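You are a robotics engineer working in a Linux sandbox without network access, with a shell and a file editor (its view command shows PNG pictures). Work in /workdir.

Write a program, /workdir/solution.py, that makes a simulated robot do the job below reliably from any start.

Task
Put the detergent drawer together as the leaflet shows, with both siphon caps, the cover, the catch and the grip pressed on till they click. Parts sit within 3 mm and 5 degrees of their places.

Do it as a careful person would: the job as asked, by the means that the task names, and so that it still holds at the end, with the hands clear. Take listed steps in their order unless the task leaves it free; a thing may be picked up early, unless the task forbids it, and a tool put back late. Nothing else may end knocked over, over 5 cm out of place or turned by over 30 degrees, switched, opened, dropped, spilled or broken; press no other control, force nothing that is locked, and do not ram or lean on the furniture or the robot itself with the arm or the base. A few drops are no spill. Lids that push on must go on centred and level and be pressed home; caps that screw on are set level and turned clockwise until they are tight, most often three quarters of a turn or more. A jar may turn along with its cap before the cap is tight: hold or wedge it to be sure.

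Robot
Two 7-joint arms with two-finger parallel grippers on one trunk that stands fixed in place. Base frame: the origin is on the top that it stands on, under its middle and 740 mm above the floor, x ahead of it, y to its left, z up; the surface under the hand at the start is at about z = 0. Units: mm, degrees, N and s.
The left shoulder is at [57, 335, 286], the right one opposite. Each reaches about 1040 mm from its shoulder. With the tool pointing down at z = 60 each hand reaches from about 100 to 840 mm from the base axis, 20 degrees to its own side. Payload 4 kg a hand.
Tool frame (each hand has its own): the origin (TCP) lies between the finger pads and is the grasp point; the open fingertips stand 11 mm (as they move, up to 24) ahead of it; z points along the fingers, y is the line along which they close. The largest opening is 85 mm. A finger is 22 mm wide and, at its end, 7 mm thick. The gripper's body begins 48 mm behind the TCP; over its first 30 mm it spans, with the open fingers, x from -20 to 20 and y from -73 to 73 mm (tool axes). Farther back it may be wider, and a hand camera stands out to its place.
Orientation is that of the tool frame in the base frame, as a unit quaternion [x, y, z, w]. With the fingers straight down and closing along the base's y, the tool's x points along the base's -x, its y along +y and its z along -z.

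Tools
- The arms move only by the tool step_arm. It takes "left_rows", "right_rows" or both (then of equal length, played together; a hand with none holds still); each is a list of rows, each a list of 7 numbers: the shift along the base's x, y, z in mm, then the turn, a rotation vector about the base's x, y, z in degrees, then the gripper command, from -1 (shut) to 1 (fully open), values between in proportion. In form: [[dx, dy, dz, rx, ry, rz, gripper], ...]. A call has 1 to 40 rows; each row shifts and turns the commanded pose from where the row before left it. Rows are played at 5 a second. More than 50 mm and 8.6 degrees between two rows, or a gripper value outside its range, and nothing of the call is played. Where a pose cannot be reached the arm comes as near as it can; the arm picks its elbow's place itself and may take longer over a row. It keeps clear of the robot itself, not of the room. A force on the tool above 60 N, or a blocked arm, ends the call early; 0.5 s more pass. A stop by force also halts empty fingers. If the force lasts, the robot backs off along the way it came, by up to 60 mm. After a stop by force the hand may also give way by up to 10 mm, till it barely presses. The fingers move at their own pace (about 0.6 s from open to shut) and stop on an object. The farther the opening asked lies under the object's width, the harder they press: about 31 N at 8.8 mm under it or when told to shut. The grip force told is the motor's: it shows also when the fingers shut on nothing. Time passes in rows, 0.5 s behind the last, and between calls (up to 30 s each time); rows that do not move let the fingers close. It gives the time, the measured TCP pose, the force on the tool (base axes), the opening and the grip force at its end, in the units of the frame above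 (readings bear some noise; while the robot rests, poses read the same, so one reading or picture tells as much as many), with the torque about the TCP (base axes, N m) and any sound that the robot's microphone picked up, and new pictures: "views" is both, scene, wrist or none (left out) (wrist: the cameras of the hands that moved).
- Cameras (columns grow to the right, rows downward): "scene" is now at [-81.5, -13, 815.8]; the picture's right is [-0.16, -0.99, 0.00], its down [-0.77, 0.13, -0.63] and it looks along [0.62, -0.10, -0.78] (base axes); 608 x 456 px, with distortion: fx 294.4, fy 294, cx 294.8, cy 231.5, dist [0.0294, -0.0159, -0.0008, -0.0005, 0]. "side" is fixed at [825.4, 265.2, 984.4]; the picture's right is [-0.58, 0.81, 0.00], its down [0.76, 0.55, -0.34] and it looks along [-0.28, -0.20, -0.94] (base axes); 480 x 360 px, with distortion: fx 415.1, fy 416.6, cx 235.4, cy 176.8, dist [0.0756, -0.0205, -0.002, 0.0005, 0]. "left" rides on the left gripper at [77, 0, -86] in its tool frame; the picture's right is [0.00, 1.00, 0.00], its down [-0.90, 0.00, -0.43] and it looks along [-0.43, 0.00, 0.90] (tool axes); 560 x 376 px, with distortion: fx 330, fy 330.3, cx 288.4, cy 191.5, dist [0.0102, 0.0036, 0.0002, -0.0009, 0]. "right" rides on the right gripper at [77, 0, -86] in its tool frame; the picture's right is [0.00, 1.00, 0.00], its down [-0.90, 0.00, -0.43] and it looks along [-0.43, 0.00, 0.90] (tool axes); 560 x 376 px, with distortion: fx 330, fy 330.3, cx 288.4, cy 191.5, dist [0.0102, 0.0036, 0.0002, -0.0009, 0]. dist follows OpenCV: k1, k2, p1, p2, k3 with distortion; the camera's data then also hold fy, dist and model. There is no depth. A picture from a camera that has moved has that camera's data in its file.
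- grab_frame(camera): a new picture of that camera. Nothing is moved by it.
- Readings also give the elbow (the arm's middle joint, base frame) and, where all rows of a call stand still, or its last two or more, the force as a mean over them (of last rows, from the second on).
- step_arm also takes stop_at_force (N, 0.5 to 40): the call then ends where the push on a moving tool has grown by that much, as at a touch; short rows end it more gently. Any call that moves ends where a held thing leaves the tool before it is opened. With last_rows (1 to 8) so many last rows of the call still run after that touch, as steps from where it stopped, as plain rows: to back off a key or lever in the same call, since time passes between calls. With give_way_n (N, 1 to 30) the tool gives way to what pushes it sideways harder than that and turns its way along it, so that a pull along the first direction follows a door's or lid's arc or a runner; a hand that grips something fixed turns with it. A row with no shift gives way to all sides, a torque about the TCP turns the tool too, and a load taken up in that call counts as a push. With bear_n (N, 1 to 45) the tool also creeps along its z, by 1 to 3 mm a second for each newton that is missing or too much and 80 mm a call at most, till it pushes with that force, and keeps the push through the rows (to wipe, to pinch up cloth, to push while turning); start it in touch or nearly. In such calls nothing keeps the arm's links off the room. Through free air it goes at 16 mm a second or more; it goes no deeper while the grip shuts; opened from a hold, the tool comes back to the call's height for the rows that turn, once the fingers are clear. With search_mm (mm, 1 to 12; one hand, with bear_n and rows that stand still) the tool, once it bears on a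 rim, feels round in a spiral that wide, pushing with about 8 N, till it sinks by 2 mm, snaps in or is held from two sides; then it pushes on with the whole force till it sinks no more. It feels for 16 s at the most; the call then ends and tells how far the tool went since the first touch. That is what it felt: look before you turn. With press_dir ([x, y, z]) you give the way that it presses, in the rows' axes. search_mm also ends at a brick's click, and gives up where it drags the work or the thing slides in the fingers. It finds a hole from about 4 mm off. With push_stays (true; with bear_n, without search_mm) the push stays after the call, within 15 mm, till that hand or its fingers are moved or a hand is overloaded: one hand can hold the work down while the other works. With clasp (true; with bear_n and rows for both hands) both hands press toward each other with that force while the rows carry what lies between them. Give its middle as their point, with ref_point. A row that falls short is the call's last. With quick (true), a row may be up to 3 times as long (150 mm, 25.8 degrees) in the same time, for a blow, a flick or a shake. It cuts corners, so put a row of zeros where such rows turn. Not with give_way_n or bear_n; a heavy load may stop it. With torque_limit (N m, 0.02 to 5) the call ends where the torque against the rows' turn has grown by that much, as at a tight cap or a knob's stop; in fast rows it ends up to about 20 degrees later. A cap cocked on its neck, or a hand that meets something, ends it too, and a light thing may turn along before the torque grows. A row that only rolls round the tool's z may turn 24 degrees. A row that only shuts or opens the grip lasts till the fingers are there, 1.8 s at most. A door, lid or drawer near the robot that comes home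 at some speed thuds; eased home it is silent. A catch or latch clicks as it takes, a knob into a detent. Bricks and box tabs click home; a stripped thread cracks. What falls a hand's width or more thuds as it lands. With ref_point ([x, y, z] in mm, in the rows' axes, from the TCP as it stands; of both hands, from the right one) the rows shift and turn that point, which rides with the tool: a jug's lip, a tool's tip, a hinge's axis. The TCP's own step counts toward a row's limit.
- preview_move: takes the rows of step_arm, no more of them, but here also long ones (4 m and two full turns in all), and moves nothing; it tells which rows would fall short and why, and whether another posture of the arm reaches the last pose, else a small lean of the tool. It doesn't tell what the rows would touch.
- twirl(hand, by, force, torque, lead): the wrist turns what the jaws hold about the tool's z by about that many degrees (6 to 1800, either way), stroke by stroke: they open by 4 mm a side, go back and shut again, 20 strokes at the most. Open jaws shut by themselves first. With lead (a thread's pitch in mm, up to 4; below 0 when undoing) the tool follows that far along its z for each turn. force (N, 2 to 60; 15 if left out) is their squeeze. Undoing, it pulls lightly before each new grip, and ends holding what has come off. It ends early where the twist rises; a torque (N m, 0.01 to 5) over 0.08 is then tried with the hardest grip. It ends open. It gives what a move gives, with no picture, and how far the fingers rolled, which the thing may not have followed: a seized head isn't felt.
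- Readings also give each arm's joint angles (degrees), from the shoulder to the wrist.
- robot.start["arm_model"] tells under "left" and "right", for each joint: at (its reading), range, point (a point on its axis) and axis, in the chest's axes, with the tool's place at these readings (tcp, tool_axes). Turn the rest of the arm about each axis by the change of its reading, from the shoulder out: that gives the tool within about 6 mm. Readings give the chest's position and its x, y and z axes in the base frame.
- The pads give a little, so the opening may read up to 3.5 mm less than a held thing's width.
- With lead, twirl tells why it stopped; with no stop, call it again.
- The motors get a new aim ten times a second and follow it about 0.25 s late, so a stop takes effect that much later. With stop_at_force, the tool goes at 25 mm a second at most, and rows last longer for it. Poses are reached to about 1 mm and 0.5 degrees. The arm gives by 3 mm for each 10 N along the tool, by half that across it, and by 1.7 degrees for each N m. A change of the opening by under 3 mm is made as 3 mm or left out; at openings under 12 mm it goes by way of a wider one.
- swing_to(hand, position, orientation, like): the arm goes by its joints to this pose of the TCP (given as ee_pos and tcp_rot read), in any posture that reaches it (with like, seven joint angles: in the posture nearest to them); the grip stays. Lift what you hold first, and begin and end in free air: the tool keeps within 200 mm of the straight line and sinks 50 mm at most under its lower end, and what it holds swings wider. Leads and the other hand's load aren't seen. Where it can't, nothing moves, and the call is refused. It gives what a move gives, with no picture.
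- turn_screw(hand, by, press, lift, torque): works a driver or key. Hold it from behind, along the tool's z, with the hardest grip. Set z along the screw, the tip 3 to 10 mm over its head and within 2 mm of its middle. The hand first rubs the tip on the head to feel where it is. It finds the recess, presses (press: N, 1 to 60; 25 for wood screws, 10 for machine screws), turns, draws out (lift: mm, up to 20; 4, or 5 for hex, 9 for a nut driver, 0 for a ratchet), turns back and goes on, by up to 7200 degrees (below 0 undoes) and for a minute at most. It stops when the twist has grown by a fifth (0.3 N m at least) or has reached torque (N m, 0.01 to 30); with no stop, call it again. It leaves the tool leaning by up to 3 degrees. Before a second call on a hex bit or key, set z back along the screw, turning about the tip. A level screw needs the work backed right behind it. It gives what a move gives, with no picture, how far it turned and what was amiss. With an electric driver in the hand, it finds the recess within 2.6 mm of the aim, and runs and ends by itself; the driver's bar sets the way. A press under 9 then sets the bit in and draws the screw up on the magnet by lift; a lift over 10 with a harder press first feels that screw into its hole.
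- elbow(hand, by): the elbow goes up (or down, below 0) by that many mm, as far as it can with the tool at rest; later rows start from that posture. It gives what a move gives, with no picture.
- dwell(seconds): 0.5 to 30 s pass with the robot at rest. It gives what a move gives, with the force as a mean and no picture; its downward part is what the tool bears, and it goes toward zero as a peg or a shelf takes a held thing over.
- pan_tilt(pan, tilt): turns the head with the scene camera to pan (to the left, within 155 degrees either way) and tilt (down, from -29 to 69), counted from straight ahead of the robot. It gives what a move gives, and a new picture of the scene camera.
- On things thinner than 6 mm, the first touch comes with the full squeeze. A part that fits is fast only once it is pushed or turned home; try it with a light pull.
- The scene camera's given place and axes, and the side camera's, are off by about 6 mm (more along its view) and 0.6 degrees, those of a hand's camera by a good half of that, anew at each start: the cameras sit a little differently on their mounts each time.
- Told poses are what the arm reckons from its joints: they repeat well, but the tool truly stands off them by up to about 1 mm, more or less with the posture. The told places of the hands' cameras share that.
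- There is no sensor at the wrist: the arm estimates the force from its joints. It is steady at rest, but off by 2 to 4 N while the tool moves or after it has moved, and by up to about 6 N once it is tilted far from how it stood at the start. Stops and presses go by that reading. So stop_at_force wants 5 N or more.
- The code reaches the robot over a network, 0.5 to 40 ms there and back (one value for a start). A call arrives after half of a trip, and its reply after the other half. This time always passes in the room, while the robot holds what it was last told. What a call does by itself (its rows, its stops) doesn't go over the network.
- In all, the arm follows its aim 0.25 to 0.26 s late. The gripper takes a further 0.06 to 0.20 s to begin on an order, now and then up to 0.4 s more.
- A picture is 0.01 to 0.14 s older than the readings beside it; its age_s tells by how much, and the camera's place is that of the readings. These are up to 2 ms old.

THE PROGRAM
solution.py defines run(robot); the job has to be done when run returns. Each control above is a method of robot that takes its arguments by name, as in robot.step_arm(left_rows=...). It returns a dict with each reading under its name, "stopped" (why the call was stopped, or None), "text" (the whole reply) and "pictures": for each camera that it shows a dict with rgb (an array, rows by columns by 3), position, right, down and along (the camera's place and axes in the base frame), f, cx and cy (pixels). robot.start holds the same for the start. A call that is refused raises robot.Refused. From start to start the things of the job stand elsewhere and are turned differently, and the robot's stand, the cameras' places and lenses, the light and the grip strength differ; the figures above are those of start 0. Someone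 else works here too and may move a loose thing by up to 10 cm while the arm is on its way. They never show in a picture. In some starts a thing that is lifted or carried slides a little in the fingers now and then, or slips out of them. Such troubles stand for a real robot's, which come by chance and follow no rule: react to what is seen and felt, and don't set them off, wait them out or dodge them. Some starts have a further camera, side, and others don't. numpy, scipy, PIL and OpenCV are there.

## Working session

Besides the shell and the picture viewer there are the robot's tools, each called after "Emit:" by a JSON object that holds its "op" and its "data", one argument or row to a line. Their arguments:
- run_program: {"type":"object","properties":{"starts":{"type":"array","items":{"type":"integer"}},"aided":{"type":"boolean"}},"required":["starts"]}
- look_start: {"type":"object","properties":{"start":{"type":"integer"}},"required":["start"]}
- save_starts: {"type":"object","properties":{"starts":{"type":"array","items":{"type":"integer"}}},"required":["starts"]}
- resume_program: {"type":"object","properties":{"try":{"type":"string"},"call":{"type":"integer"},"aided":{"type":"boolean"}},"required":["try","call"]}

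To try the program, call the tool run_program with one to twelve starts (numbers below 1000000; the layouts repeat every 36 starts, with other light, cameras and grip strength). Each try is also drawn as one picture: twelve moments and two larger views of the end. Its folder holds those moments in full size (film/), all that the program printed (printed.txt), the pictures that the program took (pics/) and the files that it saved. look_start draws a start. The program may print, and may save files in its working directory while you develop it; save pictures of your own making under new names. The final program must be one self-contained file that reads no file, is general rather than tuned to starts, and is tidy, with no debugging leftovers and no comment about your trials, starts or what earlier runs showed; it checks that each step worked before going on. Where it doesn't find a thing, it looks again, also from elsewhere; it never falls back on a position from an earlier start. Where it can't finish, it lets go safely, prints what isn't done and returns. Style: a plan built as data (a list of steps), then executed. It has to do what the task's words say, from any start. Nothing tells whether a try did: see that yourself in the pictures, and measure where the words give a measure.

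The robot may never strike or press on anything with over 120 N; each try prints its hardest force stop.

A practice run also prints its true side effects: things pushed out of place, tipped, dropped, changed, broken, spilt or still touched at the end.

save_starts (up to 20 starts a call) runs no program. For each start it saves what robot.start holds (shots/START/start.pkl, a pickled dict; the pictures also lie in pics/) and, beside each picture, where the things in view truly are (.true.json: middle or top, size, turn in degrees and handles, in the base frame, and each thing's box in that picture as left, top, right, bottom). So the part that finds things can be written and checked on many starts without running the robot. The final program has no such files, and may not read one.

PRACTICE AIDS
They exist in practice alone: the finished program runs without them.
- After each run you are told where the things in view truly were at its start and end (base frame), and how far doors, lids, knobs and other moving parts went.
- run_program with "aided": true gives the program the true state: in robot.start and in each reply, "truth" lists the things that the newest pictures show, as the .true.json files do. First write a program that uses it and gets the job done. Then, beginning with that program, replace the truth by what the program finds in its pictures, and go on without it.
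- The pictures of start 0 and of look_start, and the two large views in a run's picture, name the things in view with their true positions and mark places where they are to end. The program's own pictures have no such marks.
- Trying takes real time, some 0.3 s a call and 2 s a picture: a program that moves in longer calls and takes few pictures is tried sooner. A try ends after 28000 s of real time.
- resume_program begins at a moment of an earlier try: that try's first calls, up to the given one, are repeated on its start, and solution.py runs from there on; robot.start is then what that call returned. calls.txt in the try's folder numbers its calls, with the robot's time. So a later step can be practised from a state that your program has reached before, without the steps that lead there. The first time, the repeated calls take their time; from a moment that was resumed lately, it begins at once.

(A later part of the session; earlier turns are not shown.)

View /workdir/pics/a.png

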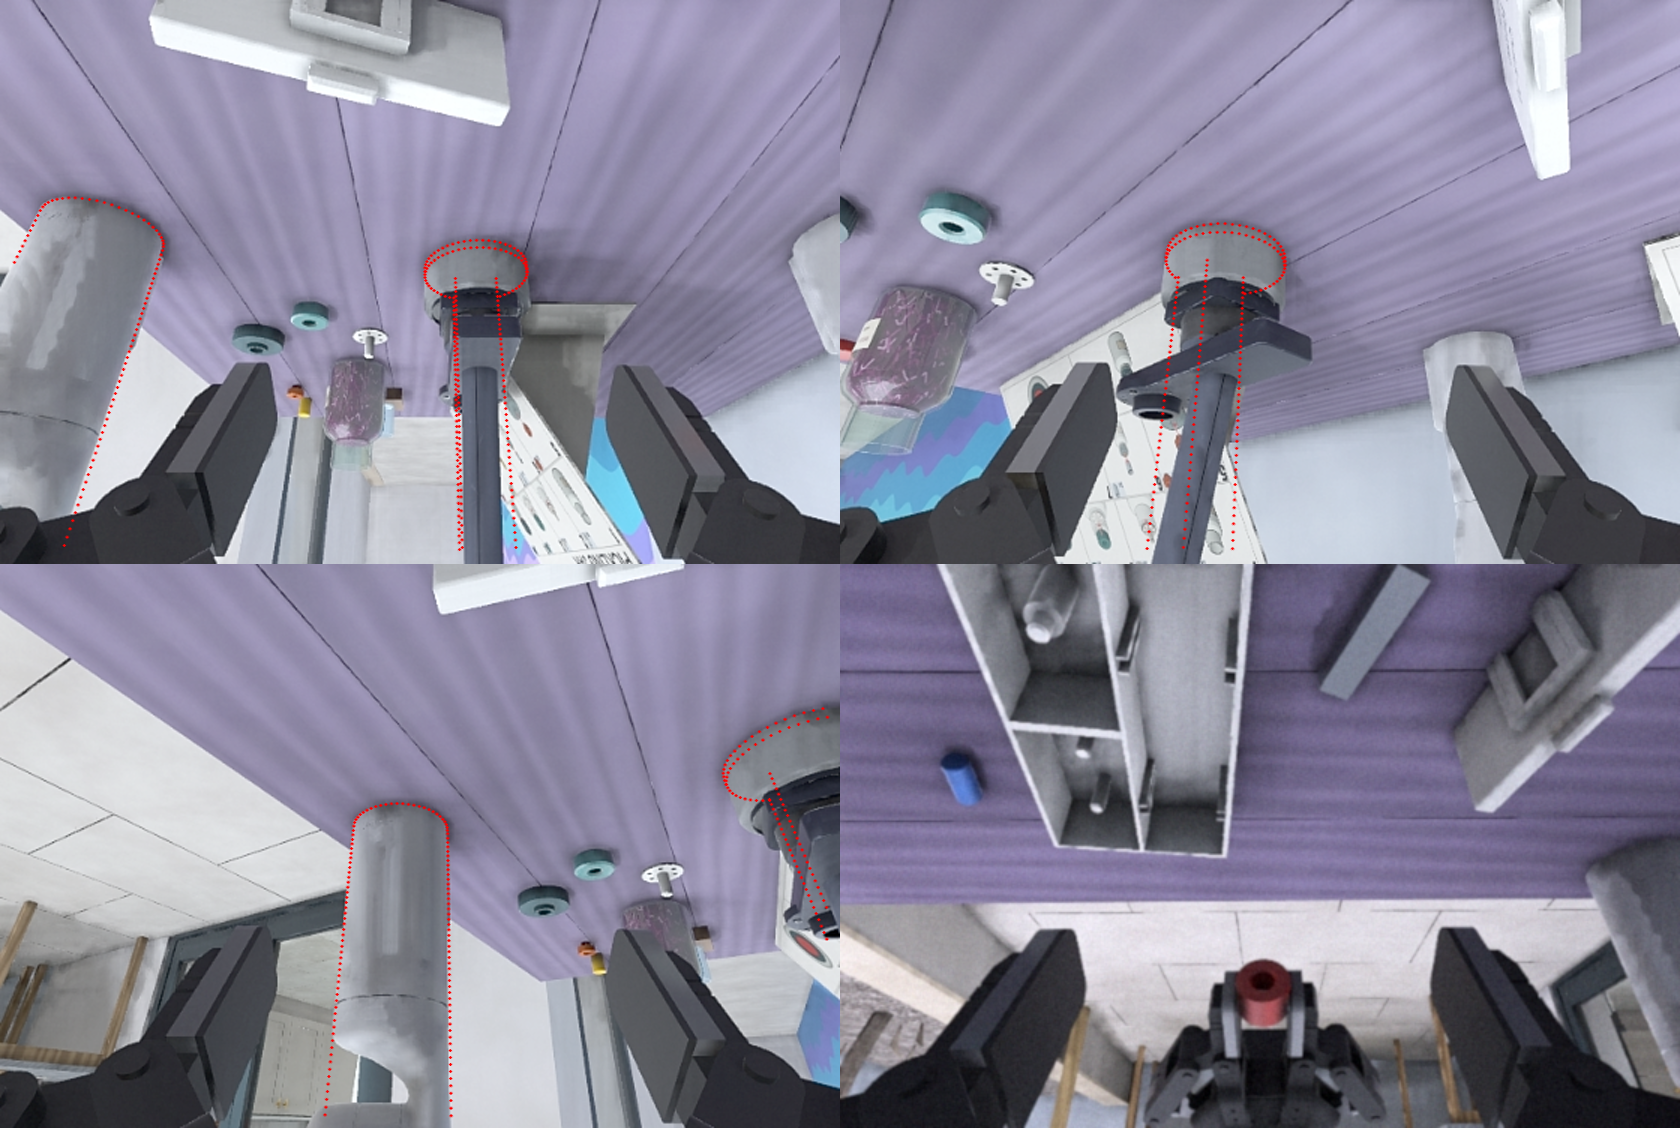

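```bash
cd /workdir; ls -la . src dev runs; cat src/a_geom.py; cat src/c_kin.py
```

```text
.:
total 88
drwxr-xr-x  8 agent agent  4096 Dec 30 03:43 .
drwxr-xr-x 22 root  root   4096 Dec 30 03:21 ..
drwxr-xr-x  2 agent agent  4096 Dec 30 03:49 dev
drwxr-xr-x  2 agent agent  4096 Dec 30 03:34 pics
drwxr-xr-x  7 agent agent  4096 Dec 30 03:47 runs
drwxr-xr-x 41 agent agent  4096 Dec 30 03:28 shots
-rw-r--r--  1 agent agent 14001 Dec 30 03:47 solution.py
drwxr-xr-x  2 agent agent  4096 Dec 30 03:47 src
drwxr-xr-x  3 agent agent  4096 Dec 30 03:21 start0
-rw-r--r--  1 agent agent   730 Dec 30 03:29 tab.py
-rw-r--r--  1 agent agent 32328 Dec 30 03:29 tab.txt
-rw-r--r--  1 agent agent   897 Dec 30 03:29 tab2.py

dev:
total 84
drwxr-xr-x 2 agent agent 4096 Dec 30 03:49 .
drwxr-xr-x 8 agent agent 4096 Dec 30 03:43 ..
-rw-r--r-- 1 agent agent  777 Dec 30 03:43 ba1.py
-rw-r--r-- 1 agent agent  853 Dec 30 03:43 ba2.py
-rw-r--r-- 1 agent agent  868 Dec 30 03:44 ba3.py
-rw-r--r-- 1 agent agent 2606 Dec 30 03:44 ba4.py
-rw-r--r-- 1 agent agent 2417 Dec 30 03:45 ba5.py
-rw-r--r-- 1 agent agent  656 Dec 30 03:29 e1.py
-rw-r--r-- 1 agent agent 2290 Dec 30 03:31 e2.py
-rw-r--r-- 1 agent agent 2416 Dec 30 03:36 e3.py
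-rw-r--r-- 1 agent agent 4264 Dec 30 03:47 e4.py
-rw-r--r-- 1 agent agent 2115 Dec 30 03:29 explib.py
-rw-r--r-- 1 agent agent 5880 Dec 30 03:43 model0.py
-rw-r--r-- 1 agent agent  718 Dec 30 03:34 mont.py
-rw-r--r-- 1 agent agent 1335 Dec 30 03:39 ortho.py
-rw-r--r-- 1 agent agent  692 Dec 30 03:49 tr.py
-rw-r--r-- 1 agent agent  244 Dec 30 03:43 x1.pkl
-rw-r--r-- 1 agent agent 2780 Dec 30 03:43 x2.pkl
-rw-r--r-- 1 agent agent  244 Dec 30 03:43 x3.pkl

runs:
total 28
drwxr-xr-x 7 agent agent 4096 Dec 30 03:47 .
drwxr-xr-x 8 agent agent 4096 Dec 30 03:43 ..
drwxr-xr-x 3 agent agent 4096 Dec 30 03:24 002_start1
drwxr-xr-x 4 agent agent 4096 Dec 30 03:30 004_start0
drwxr-xr-x 4 agent agent 4096 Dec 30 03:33 005_start0
drwxr-xr-x 4 agent agent 4096 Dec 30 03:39 006_start0
drwxr-xr-x 4 agent agent 4096 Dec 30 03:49 007_start0

src:
total 20
drwxr-xr-x 2 agent agent 4096 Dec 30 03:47 .
drwxr-xr-x 8 agent agent 4096 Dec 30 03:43 ..
-rw-r--r-- 1 agent agent 6000 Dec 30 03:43 a_geom.py
-rw-r--r-- 1 agent agent 3737 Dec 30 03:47 c_kin.py
"""Assembles a washing machine's detergent drawer with two arms.

The parts are found by fitting solid models to the cameras' pictures.  Each step of PLAN is carried out by
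choosing a hand and a grasp that reach both the part and its seat (setting the part down in between where
none does), measuring part and seat once more just before they meet, and checking the outcome.
Lengths are in mm, angles in degrees, poses are 4 x 4 matrices in the base frame.
"""
import itertools
from dataclasses import dataclass, field

import cv2
import numpy as np
from scipy import ndimage
from scipy.spatial.transform import Rotation


class Failed(Exception):
    """An attempt did not work; the step may be tried again."""


# ---------------------------------------------------------------- poses and solids

def pose(x=0.0, y=0.0, z=0.0, rx=0.0, ry=0.0, rz=0.0):
    """A shift, and a turn given as a rotation vector."""
    T = np.eye(4)
    T[:3, :3] = cv2.Rodrigues(np.radians([rx, ry, rz]))[0]
    T[:3, 3] = x, y, z
    return T


def inverse(T):
    out = np.eye(4)
    out[:3, :3] = T[:3, :3].T
    out[:3, 3] = -T[:3, :3].T @ T[:3, 3]
    return out


def apply(T, points):
    return np.asarray(points, float) @ T[:3, :3].T + T[:3, 3]


def shifted(T, by):
    out = T.copy()
    out[:3, 3] += by
    return out


def raised(T, by):
    return shifted(T, (0, 0, by))


def turn_between(A, B):
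    """The rotation vector, in base axes, that turns pose A into pose B."""
    return Rotation.from_matrix(B[:3, :3] @ A[:3, :3].T).as_rotvec(degrees=True)


def norm(v, axis=-1):
    return np.linalg.norm(v, axis=axis)


def unit(v):
    v = np.asarray(v, float)
    return v / np.maximum(norm(v)[..., None], 1e-9)


def angle(a, b):
    return np.degrees(np.arccos(np.clip(np.dot(unit(a), unit(b)), -1, 1)))


def heading(v):
    return np.degrees(np.arctan2(v[1], v[0]))


def wrap(degrees):
    return (np.asarray(degrees) + 180) % 360 - 180


class Solid:
    """A convex solid about (x, y), lofted through sections (z, half length, half width, corner radius)."""

    def __init__(self, x, y, sections, frame=None):
        smooth = 7 if sections[0][3] > 3 else 3 if sections[0][3] else 1
        rings = []
        for z, hx, hy, r in sections:
            ring = []
            for k, (sx, sy) in enumerate(((1, 1), (-1, 1), (-1, -1), (1, -1))):
                for a in np.radians(90 * k + 90 * (np.arange(smooth) + 0.5) / smooth):
                    ring.append((x + sx * (hx - r) + 1.003 * r * np.cos(a), y + sy * (hy - r) + 1.003 * r * np.sin(a), z))
            rings.append(ring)
        rings = apply(np.eye(4) if frame is None else frame, rings)
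        up = np.array([0, 0, 1.0]) if frame is None else frame[:3, 2]
        following = np.roll(rings, -1, 1)
        sides = unit(np.cross(following[:-1] - rings[:-1], rings[1:] - rings[:-1]))
        caps = np.broadcast_to(up, sides[:1].shape)
        bands = np.concatenate([-caps, sides, caps])
        self.corners = rings.reshape(-1, 3)
        self.normals = np.vstack([sides.reshape(-1, 3), -up, up])
        self.offsets = np.r_[(sides * rings[:-1]).sum(-1).ravel(), -up @ rings[0, 0], up @ rings[-1, 0]]
        self.edges = np.vstack([np.stack([rings, following, bands[:-1], bands[1:]], 2).reshape(-1, 4, 3),
                                np.stack([rings[:-1], rings[1:], np.roll(sides, 1, 1), sides], 2).reshape(-1, 4, 3)])

    def distance(self, points):
        """A lower bound of the distance to the solid, below zero inside."""
        return (points @ self.normals.T - self.offsets).max(-1)

    def hides(self, eye, points, margin=0.0):
        start = self.normals @ eye - self.offsets - margin
        slope = (points - eye) @ self.normals.T
        slope[np.abs(slope) < 1e-9] = 1e-9
        t = -start / slope
        enter = np.where(slope < 0, t, 0).max(1)
        leave = np.where(slope > 0, t, 1).min(1)
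        return np.maximum(enter, 0) < np.minimum(leave, 1)


def block(x0, x1, y0, y1, z0, z1, radius=0.0, top=(0, 0), bottom=(0, 0), frame=None):
    """A box with rounded upright edges; top and bottom are chamfers: (inset along x, inset along y)."""
    hx, hy = abs(x1 - x0) / 2, abs(y1 - y0) / 2

    def end(z, chamfer, inward):
        sections = [(z, hx - chamfer[0], hy - chamfer[1], max(radius - max(chamfer), min(radius, 0.3)))]
        return sections + [(z + inward * max(chamfer), hx, hy, radius)] * bool(max(chamfer))
    return Solid((x0 + x1) / 2, (y0 + y1) / 2, end(z0, bottom, 1) + end(z1, top, -1)[::-1], frame)


def rod(x, y, radius, z0, z1, chamfer=0.0):
    return block(x - radius, x + radius, y - radius, y + radius, z0, z1, radius, top=(chamfer, chamfer))


class Shape:
    """Convex solids joined into one thing, with points along its outward edges."""

    def __init__(self, *solids, spacing=3.0):
        self.solids = solids
        self.corners = np.vstack([s.corners for s in solids])
        self.low, self.high = self.corners.min(0), self.corners.max(0)
        self.middle = (self.low + self.high) / 2
        self.radius = norm(self.corners - self.middle).max()
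        self.spacing = spacing
        edges = np.vstack([s.edges for s in solids])
        counts = np.ceil(norm(edges[:, 1] - edges[:, 0]) / spacing - 0.37).clip(1).astype(int)
        share = np.concatenate([(np.arange(n) + 0.5) / n for n in counts])[:, None]
        a, b, first, second = np.repeat(edges, counts, 0).transpose(1, 0, 2)
        points = a + share * (b - a)
        bare = np.min([self.distance(points + 0.2 * (u - 0.3 * v)) for u, v in ((first, second), (second, first))], 0) > 0
        self.points, self.tangents = points[bare], unit(b - a)[bare]
        self.faces = np.stack([first, second], 1)[bare]
        self.sharp = (first * second).sum(1)[bare] < 0.8

    def distance(self, points):
        return np.min([s.distance(points) for s in self.solids], 0)

    def hides(self, eye, points, margin=0.0):
        return np.any([s.hides(eye, points, margin) for s in self.solids], 0)


# ---------------------------------------------------------------- arm kinematics

def about_z(degrees):
    c, s = np.cos(np.radians(degrees)), np.sin(np.radians(degrees))
    return np.array([[c, -s, 0], [s, c, 0], [0, 0, 1]])


def about_y(degrees):
    c, s = np.cos(np.radians(degrees)), np.sin(np.radians(degrees))
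    return np.array([[c, 0, s], [0, 1, 0], [-s, 0, c]])


class Chain:
    """The joints of one arm: shoulder (three), elbow, wrist (three)."""

    def __init__(self, model, chest):
        self.limits = np.array(model["range"], float)
        self.axes = unit(model["axis"]) @ chest[:3, :3].T
        self.points = apply(chest, model["point"])
        self.tool = pose(*model["tcp"])
        self.tool[:3, :3] = Rotation.from_matrix(np.array(model["tool_axes"]).T).as_matrix()
        self.tool = chest @ self.tool
        self.tool, self.points, self.axes = self.forward(-np.array(model["at"]))
        self.signs = np.sign(self.axes[np.arange(7), [2, 1, 2, 1, 2, 1, 2]])
        self.shoulder = np.r_[self.points[0, :2], self.points[1, 2]]
        self.upper, self.fore, self.hand = np.diff(np.r_[self.points[1::2, 2], self.tool[2, 3]])

    def forward(self, joints):
        """The tool's pose, and a point on each joint's axis with its direction."""
        R, t, points, axes = np.eye(3), np.zeros(3), [], []
        for axis, point, q in zip(self.axes, self.points, np.radians(joints)):
            points.append(R @ point + t)
            axes.append(R @ axis)
            R = R @ cv2.Rodrigues(axis * q)[0]
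            t = points[-1] - R @ point
        T = np.eye(4)
        T[:3, :3], T[:3, 3] = R, t
        return T @ self.tool, np.array(points), np.array(axes)

    def follow(self, joints, goal, rounds=3, keep=None):
        """The joints that reach goal with the least motion from these; joint number keep stays."""
        joints = np.array(joints, float)
        for _ in range(rounds):
            T, points, axes = self.forward(joints)
            J = np.hstack([np.cross(axes, T[:3, 3] - points) / 300, axes]).T
            if keep is not None:
                J[:, keep] = 0
            error = np.r_[(goal[:3, 3] - T[:3, 3]) / 300, cv2.Rodrigues(goal[:3, :3] @ T[:3, :3].T)[0].ravel()]
            joints += np.degrees(J.T @ np.linalg.solve(J @ J.T + 1e-4 * np.eye(6), error))
        return joints

    def posture(self, goal, swivel):
        """Nearly the joints that reach goal with the elbow up and the upper arm rolled by swivel, or None."""
        reach = goal[:3, 3] - self.hand * goal[:3, 2] - self.shoulder
        bend = (reach @ reach - self.upper ** 2 - self.fore ** 2) / (2 * self.upper * self.fore)
        if abs(bend) >= 1:
            return None
        bend = np.degrees(np.arccos(bend))
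        v = about_z(swivel) @ ([0, 0, self.upper] + about_y(bend)[:, 2] * self.fore)
        ahead = reach[:2] @ reach[:2] - v[1] ** 2
        if ahead < 100:
            return None
        first = wrap(heading(reach) - heading((np.sqrt(ahead), v[1])))
        second = heading((reach[2], np.sqrt(ahead))) - heading((v[2], v[0]))
        R = (about_z(first) @ about_y(second) @ about_z(swivel) @ about_y(bend)).T @ goal[:3, :3] @ self.tool[:3, :3].T
        side = 1 if R[0, 2] > -0.5 * np.hypot(R[0, 2], R[1, 2]) else -1
        wrist = heading(side * R[:2, 2]), side * angle(R[:, 2], (0, 0, 1)), heading(side * R[2, :2] * (-1, 1))
        return np.r_[first, second, swivel, bend, wrist] * self.signs

    def slack(self, joints):
        """How far the joints are from their nearest limit, or from a stretched elbow or wrist."""
        return min((joints - self.limits[:, 0]).min(), (self.limits[:, 1] - joints).min(),
                   joints[3] - 12, abs(joints[5]) - 6)
```

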